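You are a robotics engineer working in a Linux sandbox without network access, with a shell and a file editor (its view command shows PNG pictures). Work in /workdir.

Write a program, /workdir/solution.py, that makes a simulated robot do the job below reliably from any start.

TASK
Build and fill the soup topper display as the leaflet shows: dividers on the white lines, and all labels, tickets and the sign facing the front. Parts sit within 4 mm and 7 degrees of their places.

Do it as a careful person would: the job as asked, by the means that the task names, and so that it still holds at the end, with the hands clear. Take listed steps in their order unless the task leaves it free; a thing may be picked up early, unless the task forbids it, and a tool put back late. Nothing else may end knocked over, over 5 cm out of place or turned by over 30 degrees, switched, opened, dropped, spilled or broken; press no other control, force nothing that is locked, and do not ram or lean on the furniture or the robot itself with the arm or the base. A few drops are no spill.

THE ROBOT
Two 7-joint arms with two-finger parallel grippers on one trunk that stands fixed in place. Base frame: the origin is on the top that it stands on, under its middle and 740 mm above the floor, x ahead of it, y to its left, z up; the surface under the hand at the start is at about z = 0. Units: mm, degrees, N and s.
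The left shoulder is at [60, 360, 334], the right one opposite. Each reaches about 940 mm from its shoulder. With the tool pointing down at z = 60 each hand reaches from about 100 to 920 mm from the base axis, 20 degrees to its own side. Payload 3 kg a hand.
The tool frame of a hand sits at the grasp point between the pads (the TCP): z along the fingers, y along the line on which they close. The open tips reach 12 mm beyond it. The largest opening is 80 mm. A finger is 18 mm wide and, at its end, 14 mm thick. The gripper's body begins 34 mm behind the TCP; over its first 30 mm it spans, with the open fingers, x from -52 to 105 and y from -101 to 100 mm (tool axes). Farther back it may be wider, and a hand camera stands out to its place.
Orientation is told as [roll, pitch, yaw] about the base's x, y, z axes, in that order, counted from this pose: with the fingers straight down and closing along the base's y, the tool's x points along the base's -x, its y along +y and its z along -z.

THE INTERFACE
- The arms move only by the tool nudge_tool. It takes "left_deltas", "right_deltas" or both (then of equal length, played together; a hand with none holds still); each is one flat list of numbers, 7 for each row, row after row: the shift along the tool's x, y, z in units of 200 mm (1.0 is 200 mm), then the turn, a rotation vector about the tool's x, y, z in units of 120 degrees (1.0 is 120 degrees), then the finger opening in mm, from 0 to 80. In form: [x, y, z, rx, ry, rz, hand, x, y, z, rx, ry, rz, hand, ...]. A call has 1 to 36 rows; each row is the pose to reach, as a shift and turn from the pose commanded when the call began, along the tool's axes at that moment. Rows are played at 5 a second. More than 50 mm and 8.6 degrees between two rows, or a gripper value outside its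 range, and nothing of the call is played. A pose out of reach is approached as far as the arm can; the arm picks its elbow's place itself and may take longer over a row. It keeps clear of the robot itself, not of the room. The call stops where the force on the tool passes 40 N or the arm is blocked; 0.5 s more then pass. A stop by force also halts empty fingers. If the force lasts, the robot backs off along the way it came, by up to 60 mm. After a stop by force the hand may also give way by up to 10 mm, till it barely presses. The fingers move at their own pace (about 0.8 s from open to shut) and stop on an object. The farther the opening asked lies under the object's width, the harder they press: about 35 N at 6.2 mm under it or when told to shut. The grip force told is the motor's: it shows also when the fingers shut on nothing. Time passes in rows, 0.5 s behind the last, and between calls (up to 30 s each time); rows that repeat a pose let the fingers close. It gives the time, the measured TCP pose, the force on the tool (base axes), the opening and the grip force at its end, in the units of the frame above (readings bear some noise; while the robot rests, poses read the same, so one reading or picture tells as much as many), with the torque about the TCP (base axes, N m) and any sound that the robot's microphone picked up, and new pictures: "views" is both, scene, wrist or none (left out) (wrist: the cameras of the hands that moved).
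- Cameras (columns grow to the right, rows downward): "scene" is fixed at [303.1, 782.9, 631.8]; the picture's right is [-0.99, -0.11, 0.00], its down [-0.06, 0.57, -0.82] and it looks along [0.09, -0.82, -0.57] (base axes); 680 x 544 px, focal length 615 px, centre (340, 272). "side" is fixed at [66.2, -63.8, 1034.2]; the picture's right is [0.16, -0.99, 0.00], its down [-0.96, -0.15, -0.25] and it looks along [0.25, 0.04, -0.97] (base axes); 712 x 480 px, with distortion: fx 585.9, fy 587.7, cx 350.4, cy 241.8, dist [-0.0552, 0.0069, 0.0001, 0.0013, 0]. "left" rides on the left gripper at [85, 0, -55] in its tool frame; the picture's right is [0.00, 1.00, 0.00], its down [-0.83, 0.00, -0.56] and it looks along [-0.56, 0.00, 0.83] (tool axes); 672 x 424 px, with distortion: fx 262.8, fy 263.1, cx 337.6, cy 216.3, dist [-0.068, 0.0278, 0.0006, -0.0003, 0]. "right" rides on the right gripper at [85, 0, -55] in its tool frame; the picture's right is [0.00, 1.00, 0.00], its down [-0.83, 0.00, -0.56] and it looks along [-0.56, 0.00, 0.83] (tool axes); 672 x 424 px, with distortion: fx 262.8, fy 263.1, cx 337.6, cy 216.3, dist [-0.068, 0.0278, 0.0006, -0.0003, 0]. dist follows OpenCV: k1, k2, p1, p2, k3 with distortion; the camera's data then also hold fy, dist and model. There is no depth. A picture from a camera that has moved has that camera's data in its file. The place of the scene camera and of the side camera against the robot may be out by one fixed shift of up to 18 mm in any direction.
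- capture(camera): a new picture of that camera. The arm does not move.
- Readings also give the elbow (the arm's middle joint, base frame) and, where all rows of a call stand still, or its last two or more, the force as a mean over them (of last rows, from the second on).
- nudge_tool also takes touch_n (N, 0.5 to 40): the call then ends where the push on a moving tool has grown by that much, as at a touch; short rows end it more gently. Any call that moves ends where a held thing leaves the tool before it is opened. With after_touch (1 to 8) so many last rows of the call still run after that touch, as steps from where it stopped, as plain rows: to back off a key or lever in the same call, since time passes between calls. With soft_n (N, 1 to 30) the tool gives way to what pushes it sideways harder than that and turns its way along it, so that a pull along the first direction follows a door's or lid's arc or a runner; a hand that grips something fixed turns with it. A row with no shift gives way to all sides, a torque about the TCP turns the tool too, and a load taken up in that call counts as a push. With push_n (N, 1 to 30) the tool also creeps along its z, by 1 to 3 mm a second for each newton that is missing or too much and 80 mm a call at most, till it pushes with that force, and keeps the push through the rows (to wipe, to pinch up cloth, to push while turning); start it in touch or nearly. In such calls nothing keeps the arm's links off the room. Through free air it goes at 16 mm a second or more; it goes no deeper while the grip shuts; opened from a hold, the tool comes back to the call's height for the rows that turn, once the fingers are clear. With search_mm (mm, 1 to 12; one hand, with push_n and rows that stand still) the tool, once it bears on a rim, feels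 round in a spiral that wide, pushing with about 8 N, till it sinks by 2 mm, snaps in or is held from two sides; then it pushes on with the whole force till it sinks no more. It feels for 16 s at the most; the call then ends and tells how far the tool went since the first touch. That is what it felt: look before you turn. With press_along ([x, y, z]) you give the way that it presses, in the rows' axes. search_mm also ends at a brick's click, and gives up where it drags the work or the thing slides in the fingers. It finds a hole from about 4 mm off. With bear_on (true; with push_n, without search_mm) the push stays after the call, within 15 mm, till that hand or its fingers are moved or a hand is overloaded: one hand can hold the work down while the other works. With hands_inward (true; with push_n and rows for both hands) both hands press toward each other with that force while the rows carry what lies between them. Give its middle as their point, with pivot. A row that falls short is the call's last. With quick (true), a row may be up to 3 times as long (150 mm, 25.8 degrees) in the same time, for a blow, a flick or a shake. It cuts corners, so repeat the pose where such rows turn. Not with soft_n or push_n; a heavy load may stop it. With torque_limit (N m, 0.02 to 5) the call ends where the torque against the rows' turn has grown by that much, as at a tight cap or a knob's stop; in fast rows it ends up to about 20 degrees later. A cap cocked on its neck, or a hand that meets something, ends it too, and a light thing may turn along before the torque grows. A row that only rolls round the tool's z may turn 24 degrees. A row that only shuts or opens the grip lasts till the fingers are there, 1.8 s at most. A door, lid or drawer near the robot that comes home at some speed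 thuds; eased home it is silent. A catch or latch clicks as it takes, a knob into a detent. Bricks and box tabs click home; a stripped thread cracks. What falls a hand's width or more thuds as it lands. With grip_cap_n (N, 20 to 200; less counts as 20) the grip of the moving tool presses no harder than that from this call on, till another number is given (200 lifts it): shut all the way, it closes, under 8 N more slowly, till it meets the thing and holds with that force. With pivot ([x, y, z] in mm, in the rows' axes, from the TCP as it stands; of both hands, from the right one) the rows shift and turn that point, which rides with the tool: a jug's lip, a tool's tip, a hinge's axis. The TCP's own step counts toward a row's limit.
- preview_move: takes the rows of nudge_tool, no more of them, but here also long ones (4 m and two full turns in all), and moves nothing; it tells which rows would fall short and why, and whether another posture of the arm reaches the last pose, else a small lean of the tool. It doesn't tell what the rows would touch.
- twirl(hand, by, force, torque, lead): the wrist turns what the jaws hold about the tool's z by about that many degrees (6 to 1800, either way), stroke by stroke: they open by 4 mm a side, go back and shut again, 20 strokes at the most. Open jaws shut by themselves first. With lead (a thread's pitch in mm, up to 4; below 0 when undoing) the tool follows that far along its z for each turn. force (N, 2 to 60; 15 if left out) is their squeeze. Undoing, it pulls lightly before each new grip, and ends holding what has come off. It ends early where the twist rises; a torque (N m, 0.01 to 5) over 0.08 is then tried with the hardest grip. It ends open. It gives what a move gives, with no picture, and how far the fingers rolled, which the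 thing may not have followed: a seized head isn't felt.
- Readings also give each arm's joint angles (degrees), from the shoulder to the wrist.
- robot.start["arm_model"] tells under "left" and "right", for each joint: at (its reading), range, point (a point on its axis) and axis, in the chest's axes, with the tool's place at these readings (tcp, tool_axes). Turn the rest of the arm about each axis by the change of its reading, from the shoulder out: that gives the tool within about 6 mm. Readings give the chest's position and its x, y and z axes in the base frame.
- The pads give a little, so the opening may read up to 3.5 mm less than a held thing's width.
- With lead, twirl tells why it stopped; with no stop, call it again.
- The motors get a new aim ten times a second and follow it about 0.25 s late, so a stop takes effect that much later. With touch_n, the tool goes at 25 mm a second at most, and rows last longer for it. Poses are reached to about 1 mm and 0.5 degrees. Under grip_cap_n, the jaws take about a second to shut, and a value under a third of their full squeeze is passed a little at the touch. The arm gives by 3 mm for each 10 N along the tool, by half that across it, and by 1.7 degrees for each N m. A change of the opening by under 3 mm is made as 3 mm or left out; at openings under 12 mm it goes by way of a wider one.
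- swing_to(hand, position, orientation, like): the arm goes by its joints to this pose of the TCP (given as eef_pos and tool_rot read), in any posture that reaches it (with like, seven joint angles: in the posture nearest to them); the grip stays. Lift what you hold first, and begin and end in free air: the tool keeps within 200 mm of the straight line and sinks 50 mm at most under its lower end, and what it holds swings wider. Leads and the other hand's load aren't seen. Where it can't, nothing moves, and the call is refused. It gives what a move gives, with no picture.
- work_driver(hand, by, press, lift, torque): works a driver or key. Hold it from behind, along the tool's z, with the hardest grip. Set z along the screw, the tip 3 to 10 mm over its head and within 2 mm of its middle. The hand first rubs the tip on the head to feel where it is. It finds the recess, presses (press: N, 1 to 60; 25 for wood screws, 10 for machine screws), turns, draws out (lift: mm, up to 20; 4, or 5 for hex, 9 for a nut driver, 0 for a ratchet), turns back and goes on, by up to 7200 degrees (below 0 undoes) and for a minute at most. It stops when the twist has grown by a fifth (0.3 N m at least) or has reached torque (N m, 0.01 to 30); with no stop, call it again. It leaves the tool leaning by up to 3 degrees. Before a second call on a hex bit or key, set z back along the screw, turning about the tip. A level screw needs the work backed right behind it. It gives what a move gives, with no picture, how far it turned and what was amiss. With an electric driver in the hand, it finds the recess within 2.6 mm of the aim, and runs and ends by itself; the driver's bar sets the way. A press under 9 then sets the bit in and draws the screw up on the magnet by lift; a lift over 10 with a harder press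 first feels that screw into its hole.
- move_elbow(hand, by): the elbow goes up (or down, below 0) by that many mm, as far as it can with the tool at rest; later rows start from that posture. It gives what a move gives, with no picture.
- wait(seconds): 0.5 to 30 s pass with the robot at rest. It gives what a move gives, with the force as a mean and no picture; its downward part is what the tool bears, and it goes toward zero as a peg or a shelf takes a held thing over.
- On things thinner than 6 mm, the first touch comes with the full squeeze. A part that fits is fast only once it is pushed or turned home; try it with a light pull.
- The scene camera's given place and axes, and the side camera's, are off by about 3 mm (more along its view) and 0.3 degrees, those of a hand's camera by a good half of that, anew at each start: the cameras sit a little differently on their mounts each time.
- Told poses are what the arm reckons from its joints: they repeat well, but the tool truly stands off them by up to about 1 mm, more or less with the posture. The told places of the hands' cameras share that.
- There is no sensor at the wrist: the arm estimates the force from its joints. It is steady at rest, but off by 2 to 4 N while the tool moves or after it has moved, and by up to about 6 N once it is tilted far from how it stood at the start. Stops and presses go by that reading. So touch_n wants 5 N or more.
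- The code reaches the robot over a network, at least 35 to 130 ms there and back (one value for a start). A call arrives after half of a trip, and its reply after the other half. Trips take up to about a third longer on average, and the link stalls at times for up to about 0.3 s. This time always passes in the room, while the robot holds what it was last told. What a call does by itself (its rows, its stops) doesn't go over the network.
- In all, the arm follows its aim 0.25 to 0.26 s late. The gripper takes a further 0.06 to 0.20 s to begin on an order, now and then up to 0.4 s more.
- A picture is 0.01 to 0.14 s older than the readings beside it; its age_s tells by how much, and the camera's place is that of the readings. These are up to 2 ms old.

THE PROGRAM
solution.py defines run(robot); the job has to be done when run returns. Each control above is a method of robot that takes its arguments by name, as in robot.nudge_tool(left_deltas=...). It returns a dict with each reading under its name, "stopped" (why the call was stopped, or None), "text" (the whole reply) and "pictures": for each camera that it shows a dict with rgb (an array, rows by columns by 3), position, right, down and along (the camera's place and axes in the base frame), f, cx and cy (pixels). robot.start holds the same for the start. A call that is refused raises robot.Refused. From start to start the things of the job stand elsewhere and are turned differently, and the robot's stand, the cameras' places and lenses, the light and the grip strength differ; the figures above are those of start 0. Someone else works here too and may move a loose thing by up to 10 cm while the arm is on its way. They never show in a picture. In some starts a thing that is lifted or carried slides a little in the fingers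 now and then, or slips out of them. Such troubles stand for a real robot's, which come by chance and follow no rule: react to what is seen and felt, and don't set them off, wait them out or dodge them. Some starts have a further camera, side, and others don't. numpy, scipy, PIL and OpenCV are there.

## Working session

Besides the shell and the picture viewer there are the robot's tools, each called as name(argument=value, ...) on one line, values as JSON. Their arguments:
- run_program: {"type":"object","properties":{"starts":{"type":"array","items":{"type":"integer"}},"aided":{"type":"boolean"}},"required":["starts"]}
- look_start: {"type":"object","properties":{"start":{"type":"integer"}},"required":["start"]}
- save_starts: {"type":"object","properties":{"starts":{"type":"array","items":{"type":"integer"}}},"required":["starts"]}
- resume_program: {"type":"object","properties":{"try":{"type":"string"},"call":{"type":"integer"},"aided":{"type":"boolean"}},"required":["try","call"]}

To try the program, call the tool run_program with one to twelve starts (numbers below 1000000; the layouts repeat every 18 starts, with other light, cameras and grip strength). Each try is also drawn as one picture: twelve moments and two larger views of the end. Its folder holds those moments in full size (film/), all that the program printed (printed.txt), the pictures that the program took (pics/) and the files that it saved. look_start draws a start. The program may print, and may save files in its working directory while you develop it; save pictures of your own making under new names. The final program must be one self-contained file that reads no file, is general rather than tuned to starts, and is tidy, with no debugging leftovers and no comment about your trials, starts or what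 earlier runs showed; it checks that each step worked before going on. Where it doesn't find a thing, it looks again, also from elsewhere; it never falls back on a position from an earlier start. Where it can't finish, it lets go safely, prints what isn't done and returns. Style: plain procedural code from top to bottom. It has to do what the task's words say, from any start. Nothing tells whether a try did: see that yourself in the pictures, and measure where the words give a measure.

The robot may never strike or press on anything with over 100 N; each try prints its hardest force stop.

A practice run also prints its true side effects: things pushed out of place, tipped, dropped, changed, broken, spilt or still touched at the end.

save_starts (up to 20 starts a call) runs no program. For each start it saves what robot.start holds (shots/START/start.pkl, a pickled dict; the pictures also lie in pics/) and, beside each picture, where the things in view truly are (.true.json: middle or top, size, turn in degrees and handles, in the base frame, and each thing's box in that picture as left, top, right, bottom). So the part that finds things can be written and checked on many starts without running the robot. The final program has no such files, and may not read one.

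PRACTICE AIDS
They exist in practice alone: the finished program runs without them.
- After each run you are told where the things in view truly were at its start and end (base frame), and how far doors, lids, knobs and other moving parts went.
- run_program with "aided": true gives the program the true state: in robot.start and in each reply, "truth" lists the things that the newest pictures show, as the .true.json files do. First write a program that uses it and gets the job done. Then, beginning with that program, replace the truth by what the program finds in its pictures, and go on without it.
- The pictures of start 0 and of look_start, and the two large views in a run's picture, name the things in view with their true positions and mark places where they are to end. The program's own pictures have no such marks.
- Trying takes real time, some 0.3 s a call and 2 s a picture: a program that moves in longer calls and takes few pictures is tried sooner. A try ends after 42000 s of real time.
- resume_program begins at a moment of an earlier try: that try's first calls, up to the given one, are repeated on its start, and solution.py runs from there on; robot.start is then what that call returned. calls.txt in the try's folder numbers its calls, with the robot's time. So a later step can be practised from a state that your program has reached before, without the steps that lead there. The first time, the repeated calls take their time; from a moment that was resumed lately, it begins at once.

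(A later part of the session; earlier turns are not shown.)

View /workdir/runs/033_start85/film.png

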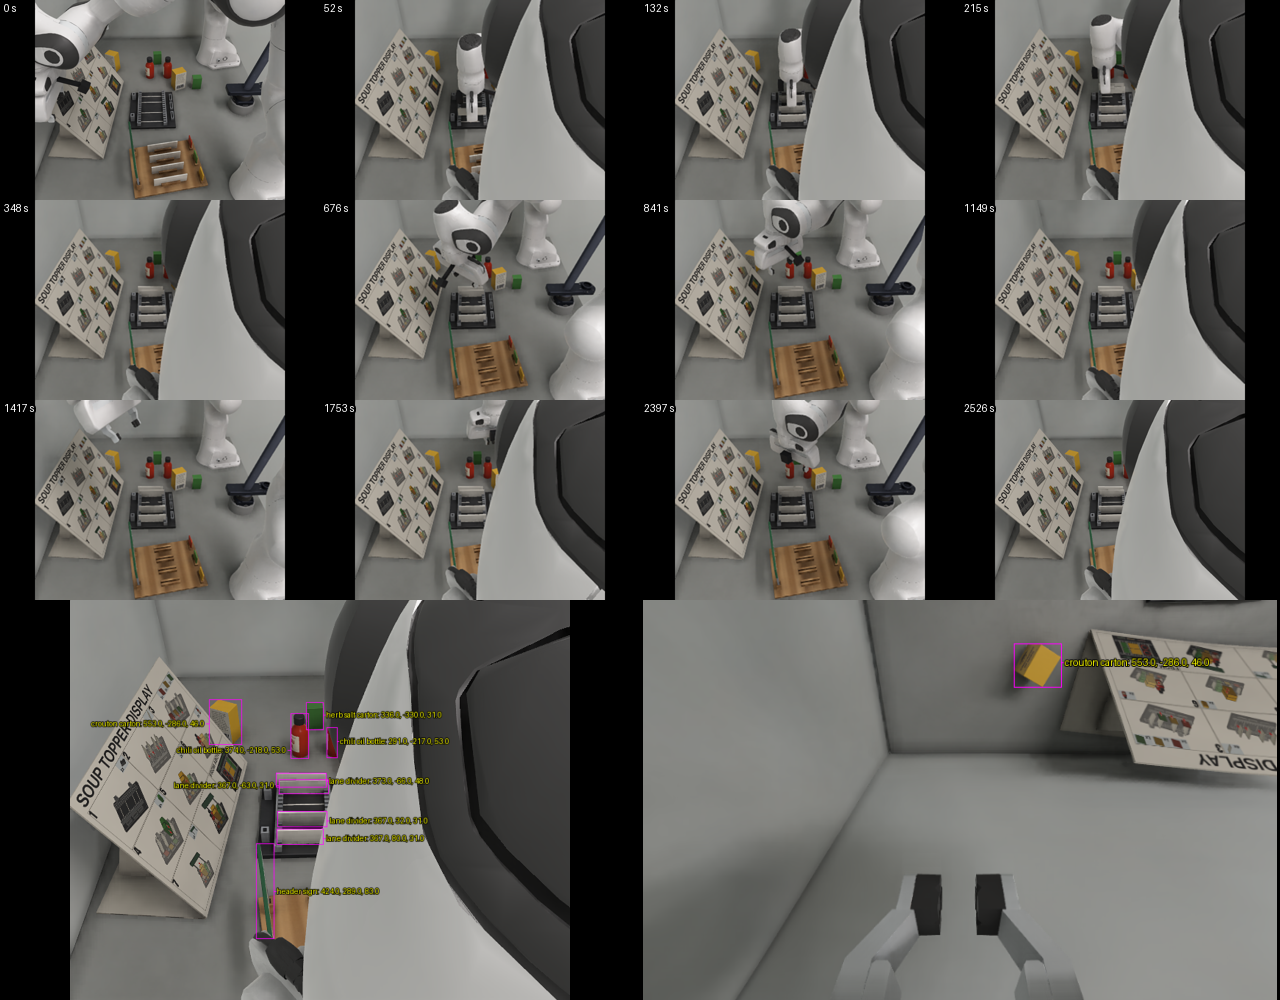

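View /workdir/runs/033_start75/film.png

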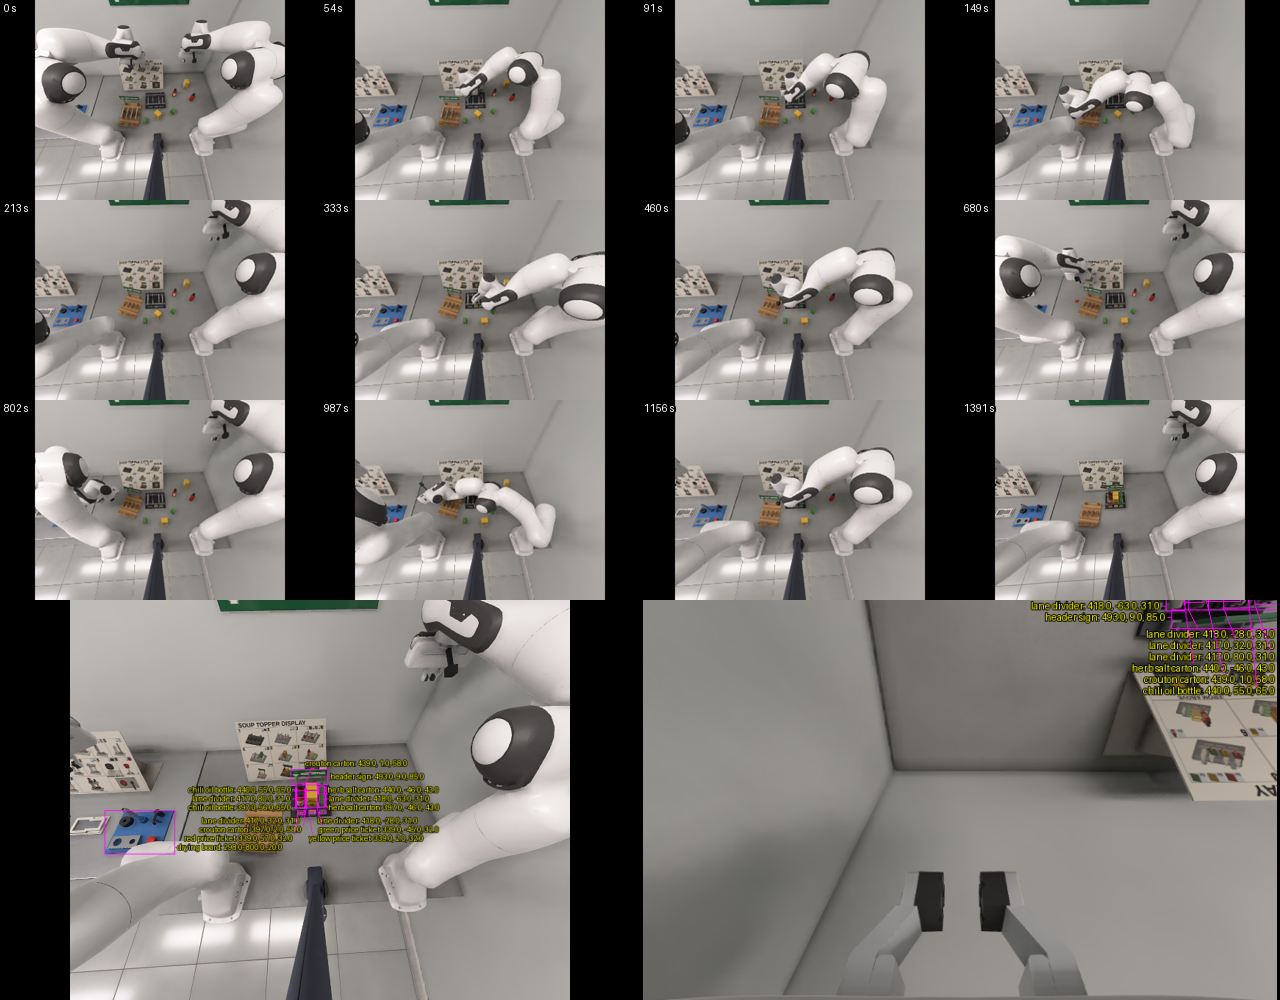

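```bash
cd /workdir && cat dev/p8_do.py; cat dev/rec.py; cat dev/replay.py | head -60
```

```text
# ---------------------------------------------------------------- picking up and setting down

SHIFTS = ((0, 0), (0, 0), (1.5, 1.5), (-1.5, -1.5), (1.5, -1.5), (-1.5, 1.5))  # of the tries at a seat


def grasp(cell, hand, thing, grip, pose):
    """Shut the fingers on a thing that is at that pose; True if they hold it."""
    set_fingers(cell, hand, 0, grip_cap_n=thing.kind.squeeze)
    log("  gripped", cell.readings[hand + "_grip_width"], cell.readings[hand + "_grasp_force"], cell.readings[hand + "_ft_force"])  #dev
    if not grips_well(cell, hand, grip):
        set_fingers(cell, hand, grip.width + grip.spare)
        return False
    off = np.linalg.inv(tool_now(cell, hand)) @ pose @ grip.pose
    turn = np.degrees(np.arctan2(off[0, 2], off[2, 2]))  # in all other ways the fingers line it up
    thing.in_tool = frame((off[0, 3], 0, off[2, 3]), (0, turn, 0)) @ np.linalg.inv(grip.pose)
    thing.hand, thing.grip, thing.on, thing.place, thing.views, thing.misses = hand, grip, None, None, [], []
    return True


def pick_up(cell, plan):
    """Grip and lift a thing as planned; False if a closer look calls for a new plan."""
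    thing, hand, grip = plan.thing, plan.hand, plan.grip
    take_over(cell, hand)
    cell.opening[hand] = min(80.0, grip.width + grip.spare)
    travel(cell, hand, plan.take.stations[0])
    planned = straightened(thing.pose)
    unchanged = look_at(cell, hand, thing)
    pose = straightened(thing.pose)
    shift, turn = gap(planned, pose)
    plan.take.rooms = None
    lay_out(cell, plan)
    if not unchanged or shift > 15 or turn > 20 or plan.room < -1.5:
        log("  new plan needed", shift, turn, [one and one.name for one in plan.blockers])  #dev
        return False
    back, above, there, _ = [tool_at(station) for station in plan.take.stations]
    go(cell, hand, *[back] * (shift > 3 or turn > 5), above)
    short = feel_to(cell, hand, there, 4)
    if short < 3 and grip.sink:
        feel_to(cell, hand, frame(grip.sink * unit((there - above)[:3, 3])) @ there, 1)
    if short > 3 + grip.sink or not grasp(cell, hand, thing, grip, pose):
        go(cell, hand, above, back)
        thing.misses.append(there)
        lose(thing)
        raise Setback("the fingers missed the " + thing.name)
    go(cell, hand, raised(tool_now(cell, hand), plan.take.lift + SAG), step=10)
    return True


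def parted(hand, station):
    """The station to which a hand goes on from a meeting: to its own side, and upright."""
    return np.r_[station[:3] + (20, 130 * SIDE[hand], 20), 0, 0, station[5]]


def meet(cell, thing, meeting):
    """Hold a thing out at a meeting, and bring the other hand close; gives the tool pose that takes it."""
    giver, taker, grip = thing.hand, OTHER[thing.hand], meeting.grip
    cell.opening[taker] = min(80.0, grip.width + WIDE)
    back, there = [station_of(cell, taker, meeting.pose @ grip.pose @ frame((0, 0, -short))) for short in (50, 0)]
    scene = obstacles(cell, thing)
    way = route(cell, scene, taker, station_now(cell, taker), back, 80)
    if not (way and room_at(cell, scene, taker, there, 80) > 10
            and arm_follows(cell, taker, [*way, there, parted(taker, there)])):
        raise NoWay("the " + taker + " hand cannot get to the other")
    station = station_of(cell, giver, meeting.pose @ np.linalg.inv(thing.in_tool))
    travel(cell, giver, station, onward=[parted(giver, station)])
    locate_load(cell, look(cell, giver), thing)
    back, there = [station_of(cell, taker, thing.pose @ grip.pose @ frame((0, 0, -short))) for short in (50, 0)]
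    travel(cell, taker, back, onward=[there])
    return tool_at(there)


def hand_over(cell, thing):
    """Let the other hand take a held thing, in a grip that sets it upright; False if the hands cannot meet."""
    giver, taker = thing.hand, OTHER[thing.hand]
    hold = Record(pose=np.linalg.inv(thing.in_tool), width=thing.grip.width)
    for meeting in meetings(cell, thing, giver, hold, resting_places(cell, thing))[:60]:
        with suppress(NoWay):
            there = meet(cell, thing, meeting)
            log("  PASS", thing.name, giver, station_now(cell, giver), station_of(cell, taker, there))  #dev
            if feel_to(cell, taker, there, 4) > 3 or not grasp(cell, taker, thing, meeting.grip, thing.pose):
                thing.misses.append(there)
                go(cell, taker, there @ frame((0, 0, -50)))
                raise Setback("the " + taker + " hand could not take the " + thing.name + " over")
            set_fingers(cell, giver, hold.width + RELEASE)
            go(cell, giver, tool_now(cell, giver) @ frame((0, 0, -45)), step=12)
            for hand in (giver, taker):
                with suppress(NoWay):
                    travel(cell, hand, parted(hand, station_now(cell, hand)))
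            return True
    return False


def line_up(cell, thing, seat, height, shift):
    """Bring the held thing that high over its seat, by eye; gives the tool pose that seats it."""
    hand = thing.hand
    for _ in range(4):
        view = look(cell, hand)
        if seat.carrier is not None:
            locate_carrier(cell, [view], seat.carrier)
        if locate_load(cell, view, thing) > 3.5 and is_product(thing) and seat.carrier is cell.base:
            raise Setback("the " + thing.name + " has tilted in the fingers")
        aim = frame((*shift, 0)) @ seat_pose(seat) @ np.linalg.inv(thing.in_tool)
        distance, turn = gap(raised(aim, height), tool_now(cell, hand))
        log("    off aim", vec(np.linalg.inv(tool_now(cell, hand)) @ raised(aim, height)))  #dev
        if distance < 1.5 and turn < 0.8:
            break
        go(cell, hand, raised(aim, height + 4), raised(aim, height), step=6)
    return aim


def lower_in(cell, thing, seat, aim, height):
    """Lower the held thing from that height, feeling for its slot if it meets a rim; True if it is in.

    One that has slid down in the fingers comes to rest early, but below the rim."""
    hand, step = thing.hand, 4 if is_product(thing) else 1.5
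    beyond = 1.5 if is_upright(seat.place) else LAID + 3
    go(cell, hand, raised(aim, height - 3))
    first = short = feel_to(cell, hand, raised(aim, -beyond), step) - beyond
    log("  lowered: short", short, "lateral", (tool_now(cell, hand) - aim)[:2, 3], cell.readings[hand + "_ft_force"], cell.readings[hand + "_grip_width"])  #dev
    if is_product(thing) or seat.carrier is None:
        return short < 13 or seat.carrier is None
    if short > 3:
        short = feel_to(cell, hand, raised(aim, -1.5), step, 10) - 1.5
    rim = 24 if thing.kind is SIGN else 13.5 if thing.kind is DIVIDER and seat.carrier is cell.base else 8
    if short > rim:
        cell.readings = cell.robot.nudge_tool(**rows_for(cell, hand, [station_now(cell, hand)] * 2),
                                              push_n=8, search_mm=4, press_along=straight_down(cell, hand))
        follow_load(cell, hand)
        short = (tool_now(cell, hand) - aim)[2, 3]
        log("  searched:", (tool_now(cell, hand) - aim)[:3, 3], cell.readings[hand + "_ft_force"])  #dev
    return (short < rim or first - short > 7) and not has_given_way(cell, thing)


def has_given_way(cell, thing):
    """Whether a part that is still held has turned in the fingers, and so is not down in its seat."""
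    slide = likeliest_slide(cell, [look(cell, thing.hand)], thing)
    return slide is not None and gap(slide, np.eye(4))[1] > 4.5


def set_down(cell, thing, seat):
    """Set the held thing on a seat, let it go and measure it."""
    hand, scene = thing.hand, obstacles(cell, thing)
    aim, height = seat_pose(seat) @ np.linalg.inv(thing.in_tool), free_height(scene, thing.kind, seat_pose(seat))
    stations = height and way_in(cell, hand, aim, height)
    if not height or room_along(cell, scene, hand, stations, thing.grip.width + RELEASE).min() < -3:
        raise NoWay("there is no room to set the " + thing.name + " down")
    travel(cell, hand, stations[3], onward=stations[2::-1])
    height += SAG
    for shift in SHIFTS:
        aim = line_up(cell, thing, seat, height, shift)
        if lower_in(cell, thing, seat, aim, height):
            break
        go(cell, hand, raised(tool_now(cell, hand), 8), raised(aim, height + 4), raised(aim, height), step=6)
    else:
        raise Setback("the " + thing.name + " does not go into its seat")
    thing.hand, thing.on, thing.place = None, seat.carrier, seat.carrier and seat.place
    set_fingers(cell, hand, thing.grip.width + RELEASE)
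    put(cell, thing, seat_pose(seat))
    back, above = [tool_at(station) for station in way_in(cell, hand, tool_now(cell, hand), 0)[:2]]
    with suppress(Setback):
        go(cell, hand, above, back, step=12)
    if is_upright(seat.place):
        look_at(cell, hand, thing)
    else:
        lose(thing)  # how it has come to lie has to be seen anew


def set_anywhere(cell, thing, seats):
    """Set a held thing on the best of the seats that takes it; False if none does."""
    hand = thing.hand
    take_over(cell, hand)
    for seat in seats:
        seat.cost += strain(cell, hand, seat_pose(seat) @ np.linalg.inv(thing.in_tool))
    for seat in best_first(seats):
        log("  put away", thing.name, seat_pose(seat)[:3, 3], seat.cost)  #dev
        try:
            set_down(cell, thing, seat)
            return True
        except NoWay:
            continue
        except Setback:
            if thing.hand is None or seat.carrier is None or seat.carrier.pose is None:
                raise
    return False


def put_away(cell, thing):
    """Set a held thing wherever it can wait: in a proper place, with one hand or both, else on the open bench."""
    if set_anywhere(cell, thing, resting_places(cell, thing)):
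        return
    if not thing.misses and hand_over(cell, thing) and set_anywhere(cell, thing, resting_places(cell, thing)):
        return
    held = DOWN @ thing.in_tool
    attitudes = (np.eye(4), straightened(held, 0, np.argmin(thing.kind.size)), straightened(held, 0), held)
    if not any(set_anywhere(cell, thing, free_spots(cell, thing, attitude)) for attitude in attitudes):
        raise Setback("the " + thing.name + " cannot be set down")


def move_aside(cell, thing, avoid):
    """Move a thing away from the stations to avoid, or first one that stands in its way; False if none can be."""
    for _ in range(3):
        log("aside:", thing.name, thing.pose[:3, 3])  #dev
        plan, blocked = choose(cell, direct_plans(cell, [thing], resting_places(cell, thing, avoid)))
        if plan is not None or blocked is None:
            break
        thing, avoid = blocked.blockers[0], avoid + [blocked.take.stations[2], blocked.leave[2]]
    return carry_out(cell, plan)


def make_room(cell, blocked):
    """Move a thing that stands in the way of a plan; False if there is none that can be moved."""
    return blocked is not None and move_aside(cell, blocked.blockers[0], [blocked.take.stations[2], blocked.leave[2]])


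def clear_around(cell, thing):
    """Move a loose product away from around a thing; False if there is none that can be moved."""
    place = apply(thing.pose, thing.kind.heart)
    near = [Record(thing=one, cost=np.linalg.norm((one.pose[:3, 3] - place)[:2])) for one in others(cell, thing)
            if is_product(one) and one.on is None and is_upright(one.pose)]
    return any(move_aside(cell, one.thing, [place]) for one in best_first(near) if one.cost < 160)


def carry_out(cell, plan):
    """Do as a plan tells; False if there is none."""
    if plan is not None and pick_up(cell, plan):
        if plan.seat.carrier is IN_THE_AIR:
            put_away(cell, plan.thing)
        else:
            set_down(cell, plan.thing, plan.seat)
    return plan is not None


def bring(cell, things, seats):
    """Take one of the things to one of the seats, or first make room if that pays; False if no hand can do either."""
    plan, blocked = choose(cell, direct_plans(cell, things, seats))
    pays = blocked is not None and (plan is None or plan.cost > blocked.cost + 70)
    return pays and make_room(cell, blocked) or carry_out(cell, plan)


def drag_clear(cell, thing):
    """Put the shut fingers on a fallen thing and draw it to where it has more room; False if no hand can."""
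    for hand, (above, start, end, up) in islice(drags(cell, thing), 40):
        take_over(cell, hand)
        cell.opening[hand] = 0.0
        try:
            travel(cell, hand, above, onward=[start, end, up])
        except NoWay:
            continue
        log("DRAG", thing.name, hand, start, end)  #dev
        set_fingers(cell, hand, 0)
        thing.drawn_from.append(apply(thing.pose, thing.kind.heart))
        lose(thing)
        thing.misses, thing.last_pose = [], frame(end[:3] - start[:3]) @ thing.last_pose
        feel_to(cell, hand, raised(tool_at(start), -8), 3)
        path = station_now(cell, hand) + np.outer(np.linspace(0, 1, 31), end - start)  # slowly, to follow a slope
        cell.readings = cell.robot.nudge_tool(**rows_for(cell, hand, path), push_n=7, touch_n=20,
                                              press_along=straight_down(cell, hand))
        log("  dragged", station_now(cell, hand), cell.readings[hand + "_ft_force"])  #dev
        draw_up(cell)
        return True
    return False


def slide_with(cell, hand, grip, goal):
    """Pinch a rail of the block, which the hand is above, and slide it to a pose."""
    block = cell.block
    start = level(locate_carrier(cell, [look(cell, hand)], block))
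    _, above, there, _ = [tool_at(station) for station in way_in(cell, hand, start @ grip.pose, 0)]
    go(cell, hand, above)
    if feel_to(cell, hand, there, 4) < 3:
        set_fingers(cell, hand, 0, grip_cap_n=BLOCK.squeeze)
        log("  pinched", cell.readings[hand + "_grip_width"], cell.readings[hand + "_ft_force"])  #dev
        if grips_well(cell, hand, grip):
            held = np.linalg.inv(start) @ tool_now(cell, hand)
            move(cell, hand, [station_of(cell, hand, goal @ held, joints_now(cell, hand)[6])], 6)
            log("  slid", cell.readings[hand + "_grip_width"], cell.readings[hand + "_ft_force"])  #dev
            put(cell, block, level(tool_now(cell, hand) @ np.linalg.inv(held)))
            cell.way_back = np.linalg.inv(block.pose) @ start @ cell.way_back
        set_fingers(cell, hand, grip.width + grip.spare)
    back, above, _, _ = [tool_at(station) for station in way_in(cell, hand, tool_now(cell, hand), 0)]
    go(cell, hand, above, back, step=12)
    locate_carrier(cell, [look(cell, hand)], block)


def slide_block(cell, goals):
    """Slide the block to the first of the poses that a hand can take it to; False if there is none."""
    for goal in goals[:6]:
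        for hand, grip, stations in islice(slides(cell, goal), 12):
            take_over(cell, hand)
            cell.opening[hand] = grip.width + grip.spare
            with suppress(NoWay):
                travel(cell, hand, stations[0], onward=stations[1:])
                log("SLIDE", hand, stations[2], stations[3])  #dev
                slide_with(cell, hand, grip, goal)
                return True
    return False


def block_is_off(cell):
    """Whether the block has been slid, and is still to be slid back."""
    shift, turn = gap(cell.way_back, np.eye(4))
    return shift > 30 or turn > 15


def tend_block(cell, step):
    """Slide the block out where its tickets are too near an arm's foot, and back after them; False if it stays."""
    if step is not None and step.group == "tickets":
        return ticket_room(cell, cell.block.pose) < FOOT_GUARD and slide_block(cell, block_places(cell))
    if step is not None and step.group == "dividers":
        return False
    return block_is_off(cell) and slide_block(cell, [level(cell.block.pose @ cell.way_back)])


def stand_up(cell, thing):
    """One move towards having a fallen thing upright; False if none can be made.

    It is set up with one hand or with both; else it is laid or drawn into the open, or room is made round it."""
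    log("STAND UP", thing.name)  #dev
    seats, blocked = resting_places(cell, thing), None
    for planner in (lambda: direct_plans(cell, [thing], seats), lambda: passing_plans(cell, thing, seats),
                    lambda: direct_plans(cell, [thing], free_spots(cell, thing, straightened(thing.pose)))):
        plan, hindered = choose(cell, planner())
        if carry_out(cell, plan):
            if thing.pose is not None and is_upright(thing.pose) and thing.kind is not DIVIDER:
                lose(thing)  # which way it faces has to be seen anew
            return True
        blocked = blocked or hindered
    if not is_product(thing) and len(thing.drawn_from) % 3 < 2:
        return drag_clear(cell, thing) or make_room(cell, blocked) or clear_around(cell, thing)
    return make_room(cell, blocked) or clear_around(cell, thing) or drag_clear(cell, thing)


# ---------------------------------------------------------------- the job

def leaflet_steps(cell):
    """What goes where on the base, in the leaflet's order; within a group the order is free."""
    places = [("dividers", "divider", 0, y) for y in LINES[::-1]]
    places += [("tickets", colour + " ticket", TICKET_X, LANES[colour]) for colour in ("yellow", "green", "red")]
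    places += [(name, name, x, LANES[kind.colour]) for name, kind in PRODUCTS.items() for x in (PRODUCT_X, -PRODUCT_X)]
    places += [("sign", "sign", SIGN_X, 0)]
    return [Record(group=group, name=name, repeats=0,
                   seats=[new_seat(cell.base, frame((x, y, FLOOR)) @ flip) for flip in FLIPS[:1 + (name == "divider")]])
            for group, name, x, y in places]


def occupant(cell, step):
    return next((thing for thing in others(cell) if thing.name == step.name and thing.on is cell.base
                 and gap(thing.place, step.seats[0].place)[0] < 10), None)


def is_done(cell, step):
    """Whether a step's thing sits in its place; one that has been set anew is allowed a little more."""
    thing, more = occupant(cell, step), min(step.repeats, 2)
    if thing is None or cell.base.pose is None:
        return False
    gaps = [gap(thing.pose, seat_pose(seat)) for seat in step.seats]
    return any(shift < 3 + 0.5 * more and turn < 6.3 + more for shift, turn in gaps)


def things_for(cell, steps, step):
    """The things that could fill a step's place: the one that sits there badly, else all that are not placed."""
    placed = [occupant(cell, other) for other in steps if is_done(cell, other)]
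    if occupant(cell, step) is not None:
        return [occupant(cell, step)]
    return [thing for thing in cell.things if thing.name == step.name and thing not in placed]


def advance(cell, steps, group):
    """One move towards a group of steps: a thing straight to its place or by way of another, else the block out."""
    due = [(step, things_for(cell, steps, step)) for step in steps if step.group == group and not is_done(cell, step)]
    for step, things in due:
        log("STEP", step.name, step.seats[0].place[:2, 3], cell.readings["time_s"], "AGAIN" * (occupant(cell, step) is not None))  #dev
        step.repeats += occupant(cell, step) is not None
        if bring(cell, things, step.seats):
            return
        if any(bring(cell, [thing], stepping_stones(cell, thing, step.seats)) for thing in things):
            return
    if not slide_block(cell, block_places(cell)):
        raise Setback("the " + due[0][0].name + " cannot be reached")


def work(cell, steps):
    """Put right whatever is amiss, else go on with the first step that is not done."""
    find_lost(cell)
    held = [thing for thing in cell.things if thing.hand is not None]
    fallen = [thing for thing in cell.things if not is_upright(thing.pose)]
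    step = next((step for step in steps if not is_done(cell, step)), None)
    if held:
        put_away(cell, held[0])
    elif fallen:
        if not any(stand_up(cell, thing) for thing in sorted(fallen, key=height_of, reverse=True)):
            raise Setback("the fallen " + fallen[0].name + " cannot be taken up")
    elif not tend_block(cell, step) and step is not None:
        advance(cell, steps, step.group)
    find_lost(cell)
    inspect(cell)


def recover(cell, start_afresh):
    """Raise the hands after a setback; when setbacks follow each other, the arms go back to their first posture."""
    draw_up(cell)
    for hand in SIDE:
        if start_afresh and not cell.parked[hand]:
            with suppress(Setback, cell.robot.Refused):
                swing_home(cell, hand)


def let_go(cell):
    """Lower what a hand still holds until it rests on something, and take the hands clear."""
    for hand in sorted(SIDE, key=cell.parked.get):
        thing = held_by(cell, hand)
        if thing is not None:
            with suppress(Setback):
                feel_to(cell, hand, raised(tool_now(cell, hand), -tool_now(cell, hand)[2, 3]), 4)
            lose(thing)
            set_fingers(cell, hand, thing.grip.width + RELEASE)
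            draw_up(cell)
        with suppress(Setback):
            park(cell, hand)


def new_cell(robot):
    """All that is known of the robot and the bench.

    vain counts the rounds since a step was last done; way_back leads from the block to where it first stood."""
    start = robot.start
    cell = Record(robot=robot, readings=start, bench_middle=None, way_back=np.eye(4), working="right",
                  vain=0, chance=np.random.default_rng(0), grey={}, mount={}, shoulder={}, arm={},
                  opening=dict.fromkeys(SIDE, 80.0), parked=dict.fromkeys(SIDE, False),
                  stopped={hand: [] for hand in SIDE}, correction=dict.fromkeys(SIDE, np.eye(4)))
    cell.base, cell.block = new_thing("base", BASE), new_thing("block", BLOCK)
    cell.leaflet = new_thing("leaflet", LEAFLET)
    cell.things = [cell.base, cell.block, cell.leaflet, new_thing("mast", MAST, np.eye(4))]
    cell.things += [new_thing(name, kind) for name, kind in PRODUCTS.items() for _ in range(2)]
    for hand in SIDE:
        cell.mount[hand] = np.linalg.inv(tool_now(cell, hand)) @ told_camera(start["pictures"][hand])
        cell.arm[hand] = arm_model(start, hand)
        cell.shoulder[hand] = cell.arm[hand].points[0]
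        cell.things.append(new_thing("arm foot", ARM_FOOT, frame((*cell.shoulder[hand][:2], 0))))
    return cell


def run(robot):
    cell = new_cell(robot)
    if not take_stock(cell):
        print("Not done: nothing is built, for the base, the leaflet or the block is not to be seen.")
        return
    steps, most, trouble = leaflet_steps(cell), 0, None
    while cell.vain < 20:
        try:
            work(cell, steps)
            trouble = None
        except (Setback, robot.Refused) as setback:
            log("SETBACK", setback)  #dev
            trouble = setback
            recover(cell, cell.vain > 0 and cell.vain % 2 == 0)
        done = sum(is_done(cell, step) for step in steps)
        if done == len(steps) and trouble is None and not block_is_off(cell):
            break
        cell.vain += 1
        if done > most:
            most, cell.vain, cell.stopped = done, 0, {hand: [] for hand in SIDE}
    let_go(cell)
    left = [step.name for step in steps if not is_done(cell, step)] + ["putting the block back"] * block_is_off(cell)
    if left or trouble:
        print("Not done:", ", ".join(left) or "the last check", "(%s)" % trouble if trouble else "")
# development only: records every call of a try
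import pickle as _pickle, time as _time
class _Rec:
    def __init__(s, robot):
        s._r=robot; s.start=robot.start; s.Refused=robot.Refused; s._f=open('rec.pkl','wb'); s.n=0; s.truth=robot.start.get('truth'); s._put('start',{},robot.start)
    def _put(s,name,kw,r):
        if isinstance(r,dict) and r.get('pictures'):
            r=dict(r); r['pictures']={k:{**p,'rgb':cv2.imencode('.png',p['rgb'],[cv2.IMWRITE_PNG_COMPRESSION,1])[1]} for k,p in r['pictures'].items()}
        _pickle.dump((name,kw,r),s._f); s._f.flush()
    def __getattr__(s,name):
        def call(**kw):
            try: r=getattr(s._r,name)(**kw)
            except s.Refused as e:
                s._put(name,kw,'refused: '+str(e)); log('REFUSED',name,str(e)[:200]); raise
            s.n+=1
            if r.get('truth'): s.truth=r['truth']
            s._put(name,kw,r)
            if r.get('stopped'): log('   stop:',r['stopped'][:150])
            for l in r['text'].split('\n'):
                if name!='preview_move' and ('reach' in l or 'hear' in l or 'sound' in l.lower()): log('   text:',l[:200])
            return r
        return call
_log=[None,None]
def log(*a):
    if _log[0] is None: _log[0]=open('log.txt','w')
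    a=[np.round(x,1).tolist() if isinstance(x,(np.ndarray,float)) else x for x in a]
    print('[%d]'%(_log[1].n if _log[1] else 0),*a,file=_log[0],flush=True)
_run=run
def run(robot):
    import traceback
    _log[1]=_Rec(robot); t=_time.process_time()
    try: _run(_log[1])
    except Exception:
        log(traceback.format_exc()); print(traceback.format_exc()[-400:])
    log('cpu',_time.process_time()-t)
def yaw(p): return float(np.degrees(np.arctan2(p[1,0],p[0,0])))
def vec(T): return np.r_[T[:3,3],Rotation.from_matrix(T[:3,:3]).as_rotvec(degrees=True)]
def err(cell,thing,pose):
    T=getattr(cell.robot,'truth',None) or []; w=thing.name.split(); c=apply(pose,thing.kind.middle)
    T=[t for t in T if w[0] in t['name'] and w[-1] in t['name']]
    if not T: return ''
    t=min(T,key=lambda t:np.linalg.norm(t['centre']-c)); d=wrap(yaw(pose)-t['yaw']-90)
    if thing.kind is DIVIDER: d=wrap(2*d)/2
    return 'ERR %s %.1f tilt %.1f/%s'%(np.round(c-t['centre'],1).tolist(),d,np.degrees(np.arccos(min(1,pose[2,2]))),t['tilt'])
def _snap(name):
    f=globals()[name]
    def g(cell,views,thing,*a,**k):
        view=views[-1] if isinstance(views,list) else views
        ix=lambda t:None if t is None else [o is t for o in cell.things].index(True)
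        st=dict(things=[(t.name,t.pose,ix(t.on),t.place,t.hand,t.in_tool,t.grip and dict(vars(t.grip)),{q:getattr(t,q) for q in ('last_pose',) if hasattr(t,q)}) for t in cell.things],thing=ix(thing),
                correction=dict(cell.correction),grey=dict(cell.grey),hand=view.hand,bench=cell.bench_middle,args=(a,k),views=[(v.number,v.camera) for v in (views if isinstance(views,list) else [views])])
        _log[1]._put('snap:'+name,st,None)
        return f(cell,views,thing,*a,**k)
    globals()[name]=g
for _n in ('locate','locate_load','find_anyhow'): _snap(_n)
_look=look
def look(cell,hand):
    v=_look(cell,hand); v.number=_log[1].n; return v
# replays a recorded try with its own solution.py plus the snapshot hook, rewriting rec.pkl
import sys,os,glob; sys.path.insert(0,'/workdir/dev')
from load import load
run=glob.glob('/workdir/runs/'+sys.argv[1])[0]
R=[r for r in load(run) if not r[0].startswith('snap')]
src=open(run+'/solution.py').read()
if '_snap' not in src: src+=open('/workdir/dev/rec.py').read().split("d,t['tilt'])")[-1][open('/workdir/dev/rec.py').read().index('def _snap'):]
class Fake:
    class Refused(Exception): pass
    start=R[0][2]; i=0
    def __getattr__(s,n):
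        def call(**kw):
            s.i+=1; m,k,r=R[s.i]; assert m==n,(m,n,s.i)
            if isinstance(r,str): raise s.Refused(r)
            return r
        return call
os.chdir(run); ns={}; exec(src,ns); ns['run'](Fake())
```

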